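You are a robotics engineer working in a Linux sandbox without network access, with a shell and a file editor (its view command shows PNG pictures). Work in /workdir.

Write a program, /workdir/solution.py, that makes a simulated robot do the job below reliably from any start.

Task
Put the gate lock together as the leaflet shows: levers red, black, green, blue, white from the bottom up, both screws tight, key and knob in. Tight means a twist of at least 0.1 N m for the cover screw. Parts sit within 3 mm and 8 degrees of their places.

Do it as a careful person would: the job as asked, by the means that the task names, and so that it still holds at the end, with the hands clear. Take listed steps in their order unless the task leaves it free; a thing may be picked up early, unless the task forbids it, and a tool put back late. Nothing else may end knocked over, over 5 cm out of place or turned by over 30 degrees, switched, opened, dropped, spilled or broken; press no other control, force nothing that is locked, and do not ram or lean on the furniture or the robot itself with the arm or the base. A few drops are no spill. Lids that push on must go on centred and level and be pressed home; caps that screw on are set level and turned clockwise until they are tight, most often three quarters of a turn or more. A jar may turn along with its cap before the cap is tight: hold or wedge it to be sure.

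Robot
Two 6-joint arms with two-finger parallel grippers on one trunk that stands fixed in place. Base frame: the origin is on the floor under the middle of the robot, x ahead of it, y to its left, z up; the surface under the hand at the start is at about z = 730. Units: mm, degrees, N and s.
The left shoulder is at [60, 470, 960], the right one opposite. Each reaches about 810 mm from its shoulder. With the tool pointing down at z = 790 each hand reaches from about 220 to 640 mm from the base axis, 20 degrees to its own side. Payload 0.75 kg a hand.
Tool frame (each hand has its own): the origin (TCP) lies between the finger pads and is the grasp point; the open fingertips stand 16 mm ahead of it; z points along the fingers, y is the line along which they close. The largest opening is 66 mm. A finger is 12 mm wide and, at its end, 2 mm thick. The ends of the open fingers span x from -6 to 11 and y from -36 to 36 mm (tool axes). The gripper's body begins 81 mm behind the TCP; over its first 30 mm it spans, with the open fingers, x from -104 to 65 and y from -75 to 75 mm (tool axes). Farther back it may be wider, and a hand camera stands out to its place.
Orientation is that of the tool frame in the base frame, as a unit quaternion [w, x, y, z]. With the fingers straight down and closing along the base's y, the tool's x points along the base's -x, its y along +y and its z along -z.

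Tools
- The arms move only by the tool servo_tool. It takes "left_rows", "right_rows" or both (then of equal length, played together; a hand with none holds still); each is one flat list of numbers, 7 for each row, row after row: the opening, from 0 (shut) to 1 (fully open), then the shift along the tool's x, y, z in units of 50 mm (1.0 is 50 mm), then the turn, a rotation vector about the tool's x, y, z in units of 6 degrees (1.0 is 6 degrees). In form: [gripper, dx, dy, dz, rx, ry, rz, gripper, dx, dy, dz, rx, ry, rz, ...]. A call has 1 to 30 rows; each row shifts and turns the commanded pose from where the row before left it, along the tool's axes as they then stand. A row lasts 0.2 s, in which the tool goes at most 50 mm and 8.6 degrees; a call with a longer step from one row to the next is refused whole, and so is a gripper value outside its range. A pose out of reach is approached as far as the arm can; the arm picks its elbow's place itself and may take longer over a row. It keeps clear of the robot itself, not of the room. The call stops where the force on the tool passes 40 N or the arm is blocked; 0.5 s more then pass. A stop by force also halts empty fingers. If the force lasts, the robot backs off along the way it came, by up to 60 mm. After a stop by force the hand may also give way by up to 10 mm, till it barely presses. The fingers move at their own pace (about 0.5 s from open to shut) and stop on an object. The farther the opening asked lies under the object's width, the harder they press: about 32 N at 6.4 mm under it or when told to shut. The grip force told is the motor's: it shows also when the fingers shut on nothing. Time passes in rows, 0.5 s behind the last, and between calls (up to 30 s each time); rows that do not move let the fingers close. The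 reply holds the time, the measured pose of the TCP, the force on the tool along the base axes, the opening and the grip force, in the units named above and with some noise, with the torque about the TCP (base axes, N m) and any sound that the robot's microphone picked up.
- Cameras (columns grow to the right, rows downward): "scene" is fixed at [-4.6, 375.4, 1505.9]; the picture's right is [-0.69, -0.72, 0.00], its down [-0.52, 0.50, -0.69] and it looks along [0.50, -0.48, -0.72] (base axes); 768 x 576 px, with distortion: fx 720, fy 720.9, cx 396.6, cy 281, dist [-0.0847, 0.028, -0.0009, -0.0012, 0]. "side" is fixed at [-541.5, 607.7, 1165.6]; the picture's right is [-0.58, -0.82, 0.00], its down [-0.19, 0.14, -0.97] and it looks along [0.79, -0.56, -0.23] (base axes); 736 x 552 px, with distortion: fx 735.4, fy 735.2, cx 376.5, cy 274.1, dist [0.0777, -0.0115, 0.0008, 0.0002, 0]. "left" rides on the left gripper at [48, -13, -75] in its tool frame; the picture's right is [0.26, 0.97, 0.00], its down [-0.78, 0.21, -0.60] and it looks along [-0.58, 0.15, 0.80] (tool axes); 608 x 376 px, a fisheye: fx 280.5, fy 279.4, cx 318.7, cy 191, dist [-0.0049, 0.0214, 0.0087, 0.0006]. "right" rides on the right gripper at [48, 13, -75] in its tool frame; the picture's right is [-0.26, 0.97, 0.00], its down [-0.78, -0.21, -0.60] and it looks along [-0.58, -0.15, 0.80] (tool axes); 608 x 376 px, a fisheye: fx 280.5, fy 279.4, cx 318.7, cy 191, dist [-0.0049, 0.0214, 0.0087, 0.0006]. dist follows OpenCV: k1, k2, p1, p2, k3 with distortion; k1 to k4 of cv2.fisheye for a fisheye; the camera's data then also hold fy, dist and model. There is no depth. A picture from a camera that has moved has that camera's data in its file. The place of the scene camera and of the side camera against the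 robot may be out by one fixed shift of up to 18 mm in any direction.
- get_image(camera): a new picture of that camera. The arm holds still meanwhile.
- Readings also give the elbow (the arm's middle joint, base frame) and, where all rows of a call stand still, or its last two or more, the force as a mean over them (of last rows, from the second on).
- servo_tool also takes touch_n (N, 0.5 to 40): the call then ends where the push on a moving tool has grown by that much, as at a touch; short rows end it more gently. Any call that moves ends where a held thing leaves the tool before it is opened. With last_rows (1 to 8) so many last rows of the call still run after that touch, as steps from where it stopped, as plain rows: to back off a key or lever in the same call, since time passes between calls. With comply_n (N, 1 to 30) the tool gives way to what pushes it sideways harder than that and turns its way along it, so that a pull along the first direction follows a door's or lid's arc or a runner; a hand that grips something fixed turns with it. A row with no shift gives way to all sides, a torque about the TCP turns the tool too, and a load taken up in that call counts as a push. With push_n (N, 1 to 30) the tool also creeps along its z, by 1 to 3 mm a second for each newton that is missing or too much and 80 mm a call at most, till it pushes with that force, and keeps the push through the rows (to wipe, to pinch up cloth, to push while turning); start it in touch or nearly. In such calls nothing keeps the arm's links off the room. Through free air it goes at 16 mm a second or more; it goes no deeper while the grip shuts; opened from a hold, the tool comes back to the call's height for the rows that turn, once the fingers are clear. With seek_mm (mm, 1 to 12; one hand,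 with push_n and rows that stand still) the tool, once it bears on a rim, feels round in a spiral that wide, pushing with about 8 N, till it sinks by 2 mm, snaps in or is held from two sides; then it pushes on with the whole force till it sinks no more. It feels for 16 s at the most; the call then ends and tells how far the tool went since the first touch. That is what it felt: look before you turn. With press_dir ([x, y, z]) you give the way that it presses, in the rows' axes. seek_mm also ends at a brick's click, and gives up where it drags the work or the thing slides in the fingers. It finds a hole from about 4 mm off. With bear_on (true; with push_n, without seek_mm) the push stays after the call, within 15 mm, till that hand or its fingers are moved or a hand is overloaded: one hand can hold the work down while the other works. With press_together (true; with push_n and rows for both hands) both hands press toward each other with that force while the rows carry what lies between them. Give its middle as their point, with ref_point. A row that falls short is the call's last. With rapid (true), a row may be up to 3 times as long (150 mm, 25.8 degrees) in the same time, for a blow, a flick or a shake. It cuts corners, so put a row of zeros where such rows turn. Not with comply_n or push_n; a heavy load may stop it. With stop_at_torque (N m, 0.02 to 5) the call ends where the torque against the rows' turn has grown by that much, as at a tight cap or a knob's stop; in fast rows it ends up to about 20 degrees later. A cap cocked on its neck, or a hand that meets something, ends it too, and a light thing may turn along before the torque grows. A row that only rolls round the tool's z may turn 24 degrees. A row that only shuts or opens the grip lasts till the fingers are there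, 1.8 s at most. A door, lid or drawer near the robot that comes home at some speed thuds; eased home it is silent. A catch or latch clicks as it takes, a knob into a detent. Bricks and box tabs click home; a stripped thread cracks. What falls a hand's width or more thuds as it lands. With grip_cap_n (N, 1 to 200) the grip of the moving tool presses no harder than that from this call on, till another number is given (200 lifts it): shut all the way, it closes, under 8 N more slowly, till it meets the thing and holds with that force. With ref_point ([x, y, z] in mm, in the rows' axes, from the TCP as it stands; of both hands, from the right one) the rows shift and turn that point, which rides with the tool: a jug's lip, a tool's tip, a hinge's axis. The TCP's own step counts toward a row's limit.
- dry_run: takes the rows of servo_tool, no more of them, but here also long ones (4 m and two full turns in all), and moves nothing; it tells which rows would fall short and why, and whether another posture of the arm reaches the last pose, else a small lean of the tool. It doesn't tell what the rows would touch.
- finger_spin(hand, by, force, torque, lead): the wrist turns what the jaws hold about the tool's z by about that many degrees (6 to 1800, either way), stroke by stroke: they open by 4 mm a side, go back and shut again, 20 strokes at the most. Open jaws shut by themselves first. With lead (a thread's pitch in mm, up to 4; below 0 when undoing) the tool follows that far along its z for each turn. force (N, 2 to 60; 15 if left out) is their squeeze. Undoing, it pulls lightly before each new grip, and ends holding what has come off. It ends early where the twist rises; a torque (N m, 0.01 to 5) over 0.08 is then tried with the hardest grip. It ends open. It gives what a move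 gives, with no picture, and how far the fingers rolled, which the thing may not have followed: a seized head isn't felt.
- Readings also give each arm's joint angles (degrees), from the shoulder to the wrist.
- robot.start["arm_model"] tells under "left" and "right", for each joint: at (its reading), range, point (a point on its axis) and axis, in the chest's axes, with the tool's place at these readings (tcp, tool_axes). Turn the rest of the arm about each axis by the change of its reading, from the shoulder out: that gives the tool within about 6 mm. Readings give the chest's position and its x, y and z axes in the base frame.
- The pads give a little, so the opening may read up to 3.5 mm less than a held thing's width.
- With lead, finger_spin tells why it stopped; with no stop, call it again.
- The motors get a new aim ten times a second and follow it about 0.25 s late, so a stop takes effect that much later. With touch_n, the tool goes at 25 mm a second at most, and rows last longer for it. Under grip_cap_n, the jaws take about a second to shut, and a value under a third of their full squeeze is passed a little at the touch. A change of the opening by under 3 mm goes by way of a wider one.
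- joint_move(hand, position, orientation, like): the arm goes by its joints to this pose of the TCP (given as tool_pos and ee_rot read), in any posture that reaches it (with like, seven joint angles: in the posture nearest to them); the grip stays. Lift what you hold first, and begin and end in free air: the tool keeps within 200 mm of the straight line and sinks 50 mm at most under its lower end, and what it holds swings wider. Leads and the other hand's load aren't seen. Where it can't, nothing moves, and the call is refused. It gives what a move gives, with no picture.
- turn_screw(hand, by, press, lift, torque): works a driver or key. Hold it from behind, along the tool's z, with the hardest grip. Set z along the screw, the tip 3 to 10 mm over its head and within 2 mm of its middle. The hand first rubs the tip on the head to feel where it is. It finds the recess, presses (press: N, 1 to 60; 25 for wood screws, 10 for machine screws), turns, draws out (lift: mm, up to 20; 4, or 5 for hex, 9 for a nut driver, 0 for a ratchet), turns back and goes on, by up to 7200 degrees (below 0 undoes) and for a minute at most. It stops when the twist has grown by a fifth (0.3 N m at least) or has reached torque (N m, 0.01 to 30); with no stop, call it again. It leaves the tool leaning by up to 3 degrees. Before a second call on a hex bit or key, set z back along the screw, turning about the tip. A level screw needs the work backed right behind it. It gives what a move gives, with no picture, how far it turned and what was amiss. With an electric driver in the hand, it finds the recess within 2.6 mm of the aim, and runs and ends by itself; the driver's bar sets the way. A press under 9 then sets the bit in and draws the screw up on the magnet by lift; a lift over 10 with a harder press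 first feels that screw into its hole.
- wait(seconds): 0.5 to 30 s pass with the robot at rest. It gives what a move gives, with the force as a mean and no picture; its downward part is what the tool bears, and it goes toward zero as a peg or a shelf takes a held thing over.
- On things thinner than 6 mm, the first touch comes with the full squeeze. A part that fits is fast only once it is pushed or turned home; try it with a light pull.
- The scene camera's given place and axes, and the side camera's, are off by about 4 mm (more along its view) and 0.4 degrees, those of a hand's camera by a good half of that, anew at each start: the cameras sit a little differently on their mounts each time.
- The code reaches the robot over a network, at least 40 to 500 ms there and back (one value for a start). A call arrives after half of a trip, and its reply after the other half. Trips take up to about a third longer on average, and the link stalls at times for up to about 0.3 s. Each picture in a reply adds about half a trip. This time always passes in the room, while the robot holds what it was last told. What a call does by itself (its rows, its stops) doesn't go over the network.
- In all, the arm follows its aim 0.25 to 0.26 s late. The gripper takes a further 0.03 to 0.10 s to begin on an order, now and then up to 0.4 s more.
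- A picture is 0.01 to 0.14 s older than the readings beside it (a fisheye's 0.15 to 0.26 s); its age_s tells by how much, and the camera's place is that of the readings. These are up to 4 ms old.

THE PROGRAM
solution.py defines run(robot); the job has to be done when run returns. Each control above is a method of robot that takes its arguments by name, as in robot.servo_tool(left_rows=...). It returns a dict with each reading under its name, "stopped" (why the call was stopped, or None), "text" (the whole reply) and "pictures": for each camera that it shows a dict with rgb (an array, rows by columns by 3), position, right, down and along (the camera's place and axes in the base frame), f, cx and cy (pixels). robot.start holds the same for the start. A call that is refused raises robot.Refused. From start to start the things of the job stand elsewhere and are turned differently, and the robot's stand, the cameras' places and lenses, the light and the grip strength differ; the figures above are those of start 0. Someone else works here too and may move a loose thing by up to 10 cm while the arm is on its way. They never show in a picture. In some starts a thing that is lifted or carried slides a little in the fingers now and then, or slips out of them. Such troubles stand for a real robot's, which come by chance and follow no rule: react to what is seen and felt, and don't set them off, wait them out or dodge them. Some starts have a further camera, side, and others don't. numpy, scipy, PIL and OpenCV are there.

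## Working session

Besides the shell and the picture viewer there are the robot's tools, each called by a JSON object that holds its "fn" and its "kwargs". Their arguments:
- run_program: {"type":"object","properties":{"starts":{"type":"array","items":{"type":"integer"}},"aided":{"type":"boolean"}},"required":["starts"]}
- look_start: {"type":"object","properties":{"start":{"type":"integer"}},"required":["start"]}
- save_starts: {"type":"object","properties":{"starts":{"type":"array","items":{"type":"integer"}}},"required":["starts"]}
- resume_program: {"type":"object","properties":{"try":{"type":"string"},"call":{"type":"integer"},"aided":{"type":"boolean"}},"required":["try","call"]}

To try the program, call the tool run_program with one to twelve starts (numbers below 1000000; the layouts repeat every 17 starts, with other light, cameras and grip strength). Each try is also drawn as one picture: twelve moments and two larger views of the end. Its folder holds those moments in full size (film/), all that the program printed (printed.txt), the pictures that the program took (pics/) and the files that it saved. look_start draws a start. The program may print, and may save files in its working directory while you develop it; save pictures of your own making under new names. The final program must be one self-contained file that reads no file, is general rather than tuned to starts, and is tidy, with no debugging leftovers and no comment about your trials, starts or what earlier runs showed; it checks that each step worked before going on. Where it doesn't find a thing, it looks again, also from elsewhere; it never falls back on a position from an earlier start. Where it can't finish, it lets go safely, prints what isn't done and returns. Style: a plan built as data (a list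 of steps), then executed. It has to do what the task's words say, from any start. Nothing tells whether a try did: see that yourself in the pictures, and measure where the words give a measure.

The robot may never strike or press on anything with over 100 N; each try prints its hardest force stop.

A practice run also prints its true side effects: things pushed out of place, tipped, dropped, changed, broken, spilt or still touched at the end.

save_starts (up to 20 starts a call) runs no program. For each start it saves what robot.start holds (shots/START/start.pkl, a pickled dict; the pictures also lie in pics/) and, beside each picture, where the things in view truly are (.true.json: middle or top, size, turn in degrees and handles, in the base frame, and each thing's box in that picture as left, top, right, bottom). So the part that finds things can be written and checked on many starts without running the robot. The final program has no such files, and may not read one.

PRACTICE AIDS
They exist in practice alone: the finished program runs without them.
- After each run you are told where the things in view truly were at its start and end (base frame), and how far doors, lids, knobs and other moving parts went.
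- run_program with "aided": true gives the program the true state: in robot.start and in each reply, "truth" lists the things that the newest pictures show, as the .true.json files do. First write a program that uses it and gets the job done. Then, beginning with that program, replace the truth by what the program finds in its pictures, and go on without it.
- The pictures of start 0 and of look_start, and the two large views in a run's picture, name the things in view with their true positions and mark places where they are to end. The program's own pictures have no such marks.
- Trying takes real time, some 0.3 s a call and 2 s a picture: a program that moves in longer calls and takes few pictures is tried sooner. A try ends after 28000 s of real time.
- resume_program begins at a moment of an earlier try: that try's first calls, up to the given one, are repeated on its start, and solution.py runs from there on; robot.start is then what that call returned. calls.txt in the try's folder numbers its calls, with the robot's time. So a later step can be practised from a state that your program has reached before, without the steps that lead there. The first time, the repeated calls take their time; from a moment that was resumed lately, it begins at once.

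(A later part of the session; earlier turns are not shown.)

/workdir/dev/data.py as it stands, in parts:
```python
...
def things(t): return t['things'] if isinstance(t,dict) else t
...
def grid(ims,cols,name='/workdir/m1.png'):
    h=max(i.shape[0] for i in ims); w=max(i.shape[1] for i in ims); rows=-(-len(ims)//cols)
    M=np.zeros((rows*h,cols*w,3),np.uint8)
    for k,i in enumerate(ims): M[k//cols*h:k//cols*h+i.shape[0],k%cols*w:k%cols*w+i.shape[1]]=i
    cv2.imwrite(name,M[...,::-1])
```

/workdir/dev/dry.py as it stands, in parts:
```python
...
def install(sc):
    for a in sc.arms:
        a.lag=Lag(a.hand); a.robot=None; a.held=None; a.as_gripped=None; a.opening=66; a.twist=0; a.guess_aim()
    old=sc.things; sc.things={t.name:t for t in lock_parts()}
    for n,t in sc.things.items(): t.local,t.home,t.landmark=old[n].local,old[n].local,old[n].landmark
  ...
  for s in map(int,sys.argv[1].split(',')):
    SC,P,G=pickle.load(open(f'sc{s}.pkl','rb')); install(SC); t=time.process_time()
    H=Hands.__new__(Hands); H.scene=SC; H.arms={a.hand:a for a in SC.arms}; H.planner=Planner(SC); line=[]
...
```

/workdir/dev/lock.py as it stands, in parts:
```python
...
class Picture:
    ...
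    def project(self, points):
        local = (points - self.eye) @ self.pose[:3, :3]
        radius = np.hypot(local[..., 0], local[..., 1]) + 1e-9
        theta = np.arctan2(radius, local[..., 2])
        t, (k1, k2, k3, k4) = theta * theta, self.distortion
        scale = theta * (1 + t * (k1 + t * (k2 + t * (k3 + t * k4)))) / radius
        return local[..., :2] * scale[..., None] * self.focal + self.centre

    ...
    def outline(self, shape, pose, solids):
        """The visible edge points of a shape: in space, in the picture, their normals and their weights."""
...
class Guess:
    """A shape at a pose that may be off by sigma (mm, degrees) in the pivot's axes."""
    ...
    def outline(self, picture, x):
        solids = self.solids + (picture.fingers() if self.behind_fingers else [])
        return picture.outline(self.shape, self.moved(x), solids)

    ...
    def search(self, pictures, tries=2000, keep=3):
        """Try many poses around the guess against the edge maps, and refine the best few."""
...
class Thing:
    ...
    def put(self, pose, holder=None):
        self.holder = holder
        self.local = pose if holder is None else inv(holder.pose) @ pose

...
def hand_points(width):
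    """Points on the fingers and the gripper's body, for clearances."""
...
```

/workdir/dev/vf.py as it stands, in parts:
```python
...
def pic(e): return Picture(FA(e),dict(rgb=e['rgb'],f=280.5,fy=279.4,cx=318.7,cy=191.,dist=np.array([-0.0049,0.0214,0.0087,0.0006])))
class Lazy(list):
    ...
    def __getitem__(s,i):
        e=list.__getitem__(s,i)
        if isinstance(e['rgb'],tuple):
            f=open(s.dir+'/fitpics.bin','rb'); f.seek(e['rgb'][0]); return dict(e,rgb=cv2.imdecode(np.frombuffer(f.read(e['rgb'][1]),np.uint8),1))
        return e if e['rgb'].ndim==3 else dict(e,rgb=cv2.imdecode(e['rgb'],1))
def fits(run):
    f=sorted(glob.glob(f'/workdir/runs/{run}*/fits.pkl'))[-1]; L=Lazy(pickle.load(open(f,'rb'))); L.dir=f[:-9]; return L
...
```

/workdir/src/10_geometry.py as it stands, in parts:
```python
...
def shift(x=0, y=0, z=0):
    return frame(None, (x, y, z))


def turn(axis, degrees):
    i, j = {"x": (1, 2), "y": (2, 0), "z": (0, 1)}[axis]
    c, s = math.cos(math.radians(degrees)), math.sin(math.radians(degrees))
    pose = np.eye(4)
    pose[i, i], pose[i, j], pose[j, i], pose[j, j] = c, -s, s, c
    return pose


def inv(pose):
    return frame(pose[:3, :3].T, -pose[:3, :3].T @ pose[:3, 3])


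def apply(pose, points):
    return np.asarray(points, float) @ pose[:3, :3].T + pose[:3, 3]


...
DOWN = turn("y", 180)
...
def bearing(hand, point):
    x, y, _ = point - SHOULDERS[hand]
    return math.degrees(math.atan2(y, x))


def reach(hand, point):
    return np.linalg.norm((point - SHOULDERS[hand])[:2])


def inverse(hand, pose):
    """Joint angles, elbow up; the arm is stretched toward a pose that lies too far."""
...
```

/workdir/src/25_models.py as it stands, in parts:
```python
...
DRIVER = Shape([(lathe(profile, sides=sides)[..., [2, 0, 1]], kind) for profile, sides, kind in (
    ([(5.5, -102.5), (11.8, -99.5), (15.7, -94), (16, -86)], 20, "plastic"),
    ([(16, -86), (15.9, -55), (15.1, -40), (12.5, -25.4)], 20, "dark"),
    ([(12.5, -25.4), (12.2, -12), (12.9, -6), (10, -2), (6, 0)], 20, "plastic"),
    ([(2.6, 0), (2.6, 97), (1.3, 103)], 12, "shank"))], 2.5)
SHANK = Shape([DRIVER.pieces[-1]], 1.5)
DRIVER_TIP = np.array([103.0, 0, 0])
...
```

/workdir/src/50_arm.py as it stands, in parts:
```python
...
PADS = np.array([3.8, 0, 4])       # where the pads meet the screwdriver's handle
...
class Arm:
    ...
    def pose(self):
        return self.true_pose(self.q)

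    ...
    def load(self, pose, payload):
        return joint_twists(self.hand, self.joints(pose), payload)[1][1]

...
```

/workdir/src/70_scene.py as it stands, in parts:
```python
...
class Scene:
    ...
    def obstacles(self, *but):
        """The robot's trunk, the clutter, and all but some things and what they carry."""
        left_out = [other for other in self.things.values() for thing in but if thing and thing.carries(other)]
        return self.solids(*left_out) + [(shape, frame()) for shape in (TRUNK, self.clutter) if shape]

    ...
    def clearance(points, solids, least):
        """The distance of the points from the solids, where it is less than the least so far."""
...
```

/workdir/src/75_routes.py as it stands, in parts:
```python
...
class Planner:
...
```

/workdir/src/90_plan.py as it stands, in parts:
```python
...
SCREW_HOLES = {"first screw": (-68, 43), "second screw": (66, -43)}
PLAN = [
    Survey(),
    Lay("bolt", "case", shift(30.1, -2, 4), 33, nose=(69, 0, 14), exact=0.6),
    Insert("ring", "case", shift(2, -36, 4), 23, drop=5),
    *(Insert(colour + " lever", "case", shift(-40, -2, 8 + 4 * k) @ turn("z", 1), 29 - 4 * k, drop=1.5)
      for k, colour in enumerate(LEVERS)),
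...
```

```bash
cd /workdir/dev; cat > s1.py <<'E'
from dry import *
np.set_printoptions(linewidth=220,suppress=True,precision=0)
def sv(s,arm,point):
    solids=s.scene.obstacles(); print(' point',point,'reach',round(reach(arm.hand,point)))
    for lean,aside,ahead in CONF:
        poses=[shift(*point)@turn('z',bearing(arm.hand,point)+a)@turn('y',-lean)@DOWN@shift(aside,0,-ahead) for a in range(-75,76,15)]
        q=np.array([inverse(arm.hand,p) for p in poses])
        print('  ',lean,'q3',q[:,2],'q4',q[:,3],'q5',q[:,4],'clr',np.array([s.scene.clearance(apply(p,hand_points(66)),solids,40) for p in poses]))
CONF=((65,-10,80),(55, 0, 75), (45, 30, 85), (35, 60, 95), (25, 95, 100))
for s in (2,3,16,1):
    SC,P,G=pickle.load(open(f'sc{s}.pkl','rb')); install(SC); pl=Planner(SC); c=SC.things['case']; print(s)
    for st in PLAN[1:14]:
        if isinstance(st,Insert): SC.things[st.part].put(SC.things[st.base].pose@st.seat,SC.things[st.base])
    for h in SCREW_HOLES.values(): sv(pl,SC.arms[0],apply(c.pose,(*h,37)))
E
python3 s1.py
```

```text
2
 point [ 489. -178.  767.] reach 777
   65 q3 [20. 20. 20. 46. 64. 69. 64. 46. 20. 20. 20.] q4 [ -65.  -67.  -67.  -79. -108. -180.  108.   79.   67.   67.   65.] q5 [89. 75. 60. 39. 21. 11. 21. 39. 60. 75. 89.] clr [11. -7. -8. -2.  5. -7. -8.  6. 22. 24. 27.]
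   55 q3 [20. 20. 20. 34. 54. 60. 54. 34. 20. 20. 20.] q4 [-55. -56. -54. -54. -57.  -0.  57.  54.  54.  56.  55.] q5 [87. 75. 61. 42. 20.  7. 20. 42. 61. 75. 87.] clr [10. -7. -7. -0.  6. -6. -8.  4. 20. 27. 27.]
   45 q3 [20. 20. 20. 33. 54. 59. 54. 33. 20. 20. 20.] q4 [-45. -45. -42. -39. -32.   0.  32.  39.  42.  45.  45.] q5 [87. 76. 65. 48. 28. 20. 28. 48. 65. 76. 87.] clr [ 17.  -4. -16.  -4.   3. -16.  -9.   9.  26.  26.  26.]
   35 q3 [20. 20. 20. 30. 51. 57. 51. 30. 20. 20. 20.] q4 [-35. -34. -31. -26. -19.   0.  19.  26.  31.  34.  35.] q5 [88. 79. 70. 57. 39. 34. 39. 57. 70. 79. 88.] clr [33. 12. -6. -2.  4. -6.  5. 26. 30. 30. 30.]
   25 q3 [20. 20. 20. 22. 48. 53. 48. 22. 20. 20. 20.] q4 [-25. -24. -22. -17. -11.  -0.  11.  17.  22.  24.  25.] q5 [89. 83. 76. 70. 52. 48. 52. 70. 76. 83. 89.] clr [40. 36. 21. 18. 21. 18. 30. 37. 40. 37. 40.]
 point [ 414. -318.  767.] reach 864
   65 q3 [20. 20. 20. 20. 20. 20. 20. 20. 20. 20. 20.] q4 [-65. -67. -66. -63. -51.  -0.  51.  63.  66.  67.  65.] q5 [88. 74. 58. 42. 25. 15. 25. 42. 58. 74. 88.] clr [20. 15. 17. 28. 25. 23. 24. 29. 19. 19. 19.]
   55 q3 [20. 20. 20. 20. 20. 20. 20. 20. 20. 20. 20.] q4 [-55. -55. -53. -47. -31.   0.  31.  47.  53.  55.  55.] q5 [86. 73. 60. 46. 33. 27. 33. 46. 60. 73. 86.] clr [26. 26. 32. 32. 32. 32. 32. 32. 36. 40. 40.]
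   45 q3 [20. 20. 20. 20. 20. 20. 20. 20. 20. 20. 20.] q4 [-45. -45. -42. -35. -21.  -0.  21.  35.  42.  45.  45.] q5 [86. 75. 64. 52. 43. 40. 43. 52. 64. 75. 86.] clr [ 7. 12. 22. 22. 26. 26. 26. 32. 40. 40. 40.]
   35 q3 [20. 20. 20. 20. 20. 20. 20. 20. 20. 20. 20.] q4 [-35. -34. -31. -25. -14.  -0.  14.  25.  31.  34.  35.] q5 [87. 78. 69. 61. 54. 52. 54. 61. 69. 78. 87.] clr [17. 20. 20. 22. 28. 30. 33. 39. 29. 23. 24.]
   25 q3 [20. 20. 20. 20. 20. 20. 20. 20. 20. 20. 20.] q4 [-25. -24. -21. -16.  -9.  -0.   9.  16.  21.  24.  25.] q5 [88. 82. 75. 70. 66. 64. 66. 70. 75. 82. 88.] clr [28. 33. 28. 36. 37. 37. 40. 40. 33. 31. 31.]
3
 point [ 450. -156.  767.] reach 738
   65 q3 [20. 20. 36. 65. 78. 82. 78. 65. 36. 20. 20.] q4 [ -65.  -67.  -72.  -92. -124.  180.  124.   92.   72.   67.   65.] q5 [90. 76. 58. 39. 25. 19. 25. 39. 58. 76. 90.] clr [32. 23. -0.  1. 10.  3. -0.  6. 21. 23. 25.]
   55 q3 [20. 20. 25. 58. 71. 75. 71. 58. 25. 20. 20.] q4 [-55. -56. -55. -67. -81. 180.  81.  67.  55.  56.  55.] q5 [88. 75. 60. 36. 18.  1. 18. 36. 60. 75. 88.] clr [29. 22.  5.  8.  5.  7.  5. 10. 27. 28. 22.]
   45 q3 [20. 20. 25. 58. 71. 75. 71. 58. 25. 20. 20.] q4 [-45. -45. -43. -48. -45.  -0.  45.  48.  43.  45.  45.] q5 [88. 77. 63. 39. 21. 12. 21. 39. 63. 77. 88.] clr [28. 28.  1. -2. 11.  2. -2. 12. 26. 26. 26.]
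   35 q3 [20. 20. 21. 56. 69. 73. 69. 56. 21. 20. 20.] q4 [-35. -35. -32. -32. -23.  -0.  23.  32.  32.  35.  35.] q5 [89. 80. 70. 46. 31. 25. 31. 46. 70. 80. 89.] clr [35. 34.  7. -8.  5. -5. -6. 20. 30. 30. 30.]
   25 q3 [20. 20. 20. 54. 67. 71. 67. 54. 20. 20. 20.] q4 [-25. -24. -22. -20. -13.  -0.  13.  20.  22.  24.  25.] q5 [90. 83. 77. 55. 43. 39. 43. 55. 77. 83. 90.] clr [40. 40. 16. -5.  1. -5. -1. 29. 40. 40. 37.]
 point [ 343. -274.  767.] reach 796
   65 q3 [20. 20. 20. 31. 55. 61. 55. 31. 20. 20. 20.] q4 [-65. -67. -67. -70. -96. 180.  96.  70.  67.  67.  65.] q5 [89. 75. 59. 40. 20.  7. 20. 40. 59. 75. 89.] clr [ 17.  16.  26.  30.  22.  21.  12.  -3.  -9. -15. -15.]
   55 q3 [20. 20. 20. 20. 43. 50. 43. 20. 20. 20. 20.] q4 [-55. -56. -54. -48. -46.  -0.  46.  48.  54.  56.  55.] q5 [87. 74. 61. 46. 24. 12. 24. 46. 61. 74. 87.] clr [ 26.  32.  32.  32.  32.  32.  18.   5.  -5. -11. -11.]
   45 q3 [20. 20. 20. 20. 42. 49. 42. 20. 20. 20. 20.] q4 [-45. -45. -42. -35. -27.   0.  27.  35.  42.  45.  45.] q5 [87. 76. 64. 53. 33. 25. 33. 53. 64. 76. 87.] clr [  7.  24.  21.  26.  26.  26.  12.  -2. -17. -17. -17.]
   35 q3 [20. 20. 20. 20. 39. 46. 39. 20. 20. 20. 20.] q4 [-35. -34. -31. -25. -16.  -0.  16.  25.  31.  34.  35.] q5 [88. 79. 70. 61. 45. 39. 45. 61. 70. 79. 88.] clr [17. 20. 20. 26. 30. 31. 17.  3.  2.  3.  3.]
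   25 q3 [20. 20. 20. 20. 34. 42. 34. 20. 20. 20. 20.] q4 [-25. -24. -22. -17. -10.  -0.  10.  17.  22.  24.  25.] q5 [89. 83. 76. 70. 59. 53. 59. 70. 76. 83. 89.] clr [32. 28. 33. 37. 37. 38. 19.  4.  0.  1.  3.]
16
 point [ 495. -165.  767.] reach 770
   65 q3 [20. 20. 20. 50. 66. 71. 66. 50. 20. 20. 20.] q4 [ -65.  -67.  -67.  -82. -112. -180.  112.   82.   67.   67.   65.] q5 [89. 76. 60. 38. 21. 12. 21. 38. 60. 76. 89.] clr [ 3.  8. -4. -3. 15. -3. -4.  8. 31. 30. 27.]
   55 q3 [20. 20. 20. 40. 58. 63. 58. 40. 20. 20. 20.] q4 [-55. -56. -54. -57. -61.  -0.  61.  57.  54.  56.  55.] q5 [88. 75. 61. 40. 20.  5. 20. 40. 61. 75. 88.] clr [ 2.  6. -2.  1. 18.  1. -2.  6. 28. 28. 24.]
   45 q3 [20. 20. 20. 39. 57. 62. 57. 39. 20. 20. 20.] q4 [-45. -45. -42. -41. -34.  -0.  34.  41.  42.  45.  45.] q5 [88. 77. 65. 45. 27. 18. 27. 45. 65. 77. 88.] clr [ 2. 12. -8. -7. 13. -8. -8. 12. 26. 26. 26.]
   35 q3 [20. 20. 20. 36. 55. 60. 55. 36. 20. 20. 20.] q4 [-35. -34. -32. -27. -19.  -0.  19.  27.  32.  34.  35.] q5 [88. 79. 70. 54. 38. 32. 38. 54. 70. 79. 88.] clr [ 16.  20.  -5. -13.  10. -13.  -5.  20.  30.  30.  30.]
   25 q3 [20. 20. 20. 31. 52. 57. 52. 31. 20. 20. 20.] q4 [-25. -24. -22. -18. -11.  -0.  11.  18.  22.  24.  25.] q5 [89. 83. 76. 65. 50. 46. 50. 65. 76. 83. 89.] clr [34. 37. 10. -2. 12. -2. 10. 37. 40. 40. 38.]
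 point [ 407. -298.  767.] reach 843
   65 q3 [20. 20. 20. 20. 20. 31. 20. 20. 20. 20. 20.] q4 [-65. -67. -67. -64. -51.  -0.  51.  64.  67.  67.  65.] q5 [88. 74. 59. 42. 25.  9. 25. 42. 59. 74. 88.] clr [24. 16. 18. 29. 30. 33. 33. 24. 19. 16. 16.]
   55 q3 [20. 20. 20. 20. 20. 20. 20. 20. 20. 20. 20.] q4 [-55. -56. -54. -47. -31.   0.  31.  47.  54.  56.  55.] q5 [86. 74. 60. 46. 33. 27. 33. 46. 60. 74. 86.] clr [28. 32. 32. 32. 32. 32. 32. 32. 38. 40. 40.]
   45 q3 [20. 20. 20. 20. 20. 20. 20. 20. 20. 20. 20.] q4 [-45. -45. -42. -35. -21.   0.  21.  35.  42.  45.  45.] q5 [87. 75. 64. 53. 43. 39. 43. 53. 64. 75. 87.] clr [26. 26. 21. 25. 26. 26. 27. 37. 39. 35. 35.]
   35 q3 [20. 20. 20. 20. 20. 20. 20. 20. 20. 20. 20.] q4 [-35. -34. -31. -25. -14.  -0.  14.  25.  31.  34.  35.] q5 [87. 78. 69. 61. 54. 52. 54. 61. 69. 78. 87.] clr [21. 21. 20. 25. 30. 30. 38. 40. 23. 18. 18.]
   25 q3 [20. 20. 20. 20. 20. 20. 20. 20. 20. 20. 20.] q4 [-25. -24. -22. -17.  -9.   0.   9.  17.  22.  24.  25.] q5 [88. 82. 76. 70. 66. 64. 66. 70. 76. 82. 88.] clr [29. 29. 29. 36. 37. 38. 40. 40. 31. 28. 28.]
1
 point [446.   7. 767.] reach 603
   65 q3 [ 35.  70.  91. 106. 115. 119. 115. 106.  91.  70.  35.] q4 [ -63.  -72.  -89. -113. -144. -180.  144.  113.   89.   72.   63.] q5 [90. 71. 57. 47. 41. 40. 41. 47. 57. 71. 90.] clr [38. 40. 40. 40. 40. 34. 33. 32. 21. 20. 24.]
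   55 q3 [ 40.  70.  89. 102. 111. 114. 111. 102.  89.  70.  40.] q4 [ -55.  -63.  -77.  -98. -132.  180.  132.   98.   77.   63.   55.] q5 [85. 66. 50. 36. 26. 22. 26. 36. 50. 66. 85.] clr [36. 40. 40. 40. 38. 32. 32. 32. 28. 28. 24.]
   45 q3 [ 41.  70.  89. 102. 111. 114. 111. 102.  89.  70.  41.] q4 [ -45.  -52.  -62.  -78. -106. -180.  106.   78.   62.   52.   45.] q5 [83. 63. 46. 31. 17.  9. 17. 31. 46. 63. 83.] clr [40. 40. 40. 40. 40. 36. 27. 26. 26. 26. 26.]
   35 q3 [ 41.  70.  88. 101. 110. 112. 110. 101.  88.  70.  41.] q4 [-35. -40. -46. -52. -55.   0.  55.  52.  46.  40.  35.] q5 [82. 62. 46. 31. 16.  6. 16. 31. 46. 62. 82.] clr [40. 40. 40. 40. 40. 40. 36. 30. 30. 30. 30.]
   25 q3 [ 41.  69.  87. 100. 108. 111. 108. 100.  87.  69.  41.] q4 [-25. -28. -30. -30. -23.  -0.  23.  30.  30.  28.  25.] q5 [82. 63. 49. 36. 25. 20. 25. 36. 49. 63. 82.] clr [40. 40. 40. 40. 40. 40. 40. 40. 40. 40. 38.]
 point [ 369. -133.  767.] reach 677
   65 q3 [ 20.  31.  67.  86.  96. 100.  96.  86.  67.  31.  20.] q4 [ -64.  -68.  -82. -104. -137.  180.  137.  104.   82.   68.   64.] q5 [92. 76. 56. 41. 32. 29. 32. 41. 56. 76. 92.] clr [ 1.  9. 18. 29. 30. 25. 20.  6.  5.  4.  3.]
   55 q3 [20. 29. 64. 81. 91. 94. 91. 81. 64. 29. 20.] q4 [ -55.  -57.  -67.  -84. -112. -180.  112.   84.   67.   57.   55.] q5 [89. 74. 52. 34. 20. 11. 20. 34. 52. 74. 89.] clr [ 4. 22. 28. 32. 32. 32. 32. 29. 17. 16. 16.]
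   45 q3 [20. 30. 64. 81. 91. 94. 91. 81. 64. 30. 20.] q4 [-45. -46. -53. -62. -71.  -0.  71.  62.  53.  46.  45.] q5 [89. 75. 51. 33. 16.  2. 16. 33. 51. 75. 89.] clr [ 2. 21. 21. 24. 26. 26. 27. 14. -1. -3. -3.]
   35 q3 [20. 29. 63. 80. 90. 93. 90. 80. 63. 29. 20.] q4 [-35. -35. -39. -40. -34.  -0.  34.  40.  39.  35.  35.] q5 [90. 77. 54. 37. 23. 16. 23. 37. 54. 77. 90.] clr [17. 17. 20. 25. 30. 30. 29.  6.  3.  3.  3.]
   25 q3 [20. 26. 61. 78. 88. 91. 88. 78. 61. 26. 20.] q4 [-25. -25. -26. -24. -16.   0.  16.  24.  26.  25.  25.] q5 [91. 82. 59. 44. 34. 30. 34. 44. 59. 82. 91.] clr [24. 15. 28. 36. 37. 36. 31. 19. 16. 22. 17.]
```

```bash
cd /workdir/dev; cat > z4.py <<'E'
from vf import *
ims=[]
np.set_printoptions(precision=1,suppress=True)
for run in ('051','053','054','055','056','057','058','059'):
    L=fits(run); last=None; n=0
    for i in range(len(L)):
        e=list.__getitem__(L,i)
        if e['name']!='DRIVER' or e['hand']!='right' or e['call']==last: continue
        tip=apply(inv(e['tool'])@e['fit'],DRIVER_TIP)
        if tip[2]<160 or np.abs(tip[:2]).max()>25 or apply(e['fit'],DRIVER_TIP)[2]>805 or e['width']>35: continue
        last=e['call']; n+=1
        if n>6: break
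        e=L[i]; p=pic(e); S=6; R=20
        pivot=e['tool']@shift(*PADS)
        f=Guess(SHANK,e['fit'],pivot,(.01,.01,.01,1.2,1.2,.01),[(DRIVER,e['fit'])]).search([p])
        im=cv2.resize(p.rgb,None,fx=S,fy=S,interpolation=cv2.INTER_CUBIC); im=(255*(im/255.)**0.7).astype(np.uint8)
        for T,c in ((e['fit'],(255,0,0)),(f.pose,(0,255,0))):
            for u in p.outline(SHANK,T,[(DRIVER,e['fit'])])[1][::2]:
                a,b=np.round((u+.5)*S-.5).astype(int); im[b:b+1,a:a+1]=c
        x,y=p.project(apply(e['fit'],DRIVER_TIP)).astype(int)+(0,5)
        im=im[(y-R)*S:(y+R)*S,(x-R)*S:(x+R)*S].copy(); cv2.putText(im,f"{run}#{i} {f.score:.2f}",(3,14),0,.5,(255,255,0),1); ims.append(im)
        print(run,i,tip,apply(inv(e['tool'])@f.pose,DRIVER_TIP),round(f.score,2),round(f.support))
grid(ims,7)
E
python3 z4.py
```

```text
051 4 [ -7.5   0.4 170.7] [ -7.5   0.4 170.7] 0.0 0
051 6 [ -0.7  -0.5 171. ] [ -0.3  -1.1 171.1] 0.86 7
051 8 [ -0.6  -0.6 170.8] [ -0.5  -1.3 170.8] 0.93 7
051 12 [ -0.7  -0.9 170.8] [ -0.7  -0.9 170.8] 0.0 0
051 16 [ -0.4  -0.5 170.8] [ -0.1  -0.3 170.8] 0.77 12
051 20 [ 19.9   2.9 170.6] [ 21.    3.2 170.5] 0.34 13
053 44 [ -3.1   2.5 171.4] [ -3.    2.6 171.4] 0.9 35
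053 48 [ -3.2   2.5 171.3] [ -3.2   2.5 171.3] 0.0 0
053 52 [ -3.4   2.4 171.4] [ -3.4   2.4 171.4] 0.0 0
053 56 [ 17.2   0.8 170.2] [ 18.7   0.9 170.1] 0.79 49
053 58 [ 19.4   1.4 169.8] [ 19.4   1.4 169.8] 0.0 0
053 80 [ -1.5  -1.4 172.4] [ -1.4  -1.1 172.4] 0.94 19
054 24 [ -2.9   1.3 172.7] [ -1.7   1.8 172.7] 0.52 21
054 28 [ -3.7   1.3 172.9] [ -2.3   2.3 172.9] 0.54 21
054 30 [ -3.9   1.4 173. ] [ -3.    2.1 173.1] 0.48 19
054 34 [ -1.    0.5 172.4] [ -1.1  -0.  172.4] 0.61 11
054 36 [ -0.6   0.9 172.7] [  0.8   0.7 172.7] 0.38 16
054 40 [ -1.2  -0.3 172.7] [ -0.6  -0.2 172.7] 0.59 23
055 26 [ -1.4   0.3 171. ] [  0.5   0.5 171.1] 0.54 21
055 30 [ -5.6  -0.2 170.8] [ -5.6  -0.4 170.8] 0.49 6
055 33 [ -9.2  -3.5 170.3] [ -8.1  -6.9 170.3] 0.63 11
055 36 [ -9.6  -4.8 170. ] [ -8.2  -6.6 170.1] 0.69 11
055 58 [ -1.9  -0.7 171.7] [ -0.5  -0.8 171.7] 0.68 28
055 62 [ -1.4   0.1 170.7] [ -1.9  -0.8 170.7] 0.47 9
056 26 [ -2.7  -0.3 170.8] [ -2.    0.1 170.8] 0.92 34
057 26 [ -1.8   1.1 171.4] [ -1.8   1.1 171.4] 0.0 0
057 38 [ 20.2   0.7 169.9] [ 21.    0.8 169.8] 0.7 43
057 40 [ 23.9   1.9 169.1] [ 24.2   1.8 169.1] 0.78 49
057 62 [  0.2   1.2 172.6] [  0.6   0.4 172.6] 0.77 15
058 26 [ -3.4   0.9 171.8] [ -2.6   1.  171.8] 0.51 19
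058 44 [ -9.4  -5.1 170.1] [ -8.8  -4.2 170.2] 0.29 6
058 60 [ -9.4  -9.8 168.7] [ -9.5  -8.2 168.8] 0.37 5
058 72 [ -6.2 -11.8 167.3] [ -5.  -14.  167.2] 0.77 16
058 74 [ -4.8 -12.6 165.8] [ -4.4 -13.9 165.7] 0.81 15
059 52 [ -2.5  -1.8 171.6] [ -1.7  -1.6 171.6] 0.56 19
059 64 [ -3.1   2.1 172.1] [ -2.8   2.8 172.1] 0.74 15
059 66 [ -4.3   1.  171.2] [ -3.6   2.7 171.2] 0.81 16
059 68 [ -4.4   1.1 171.5] [ -4.    2.1 171.5] 0.56 11
```

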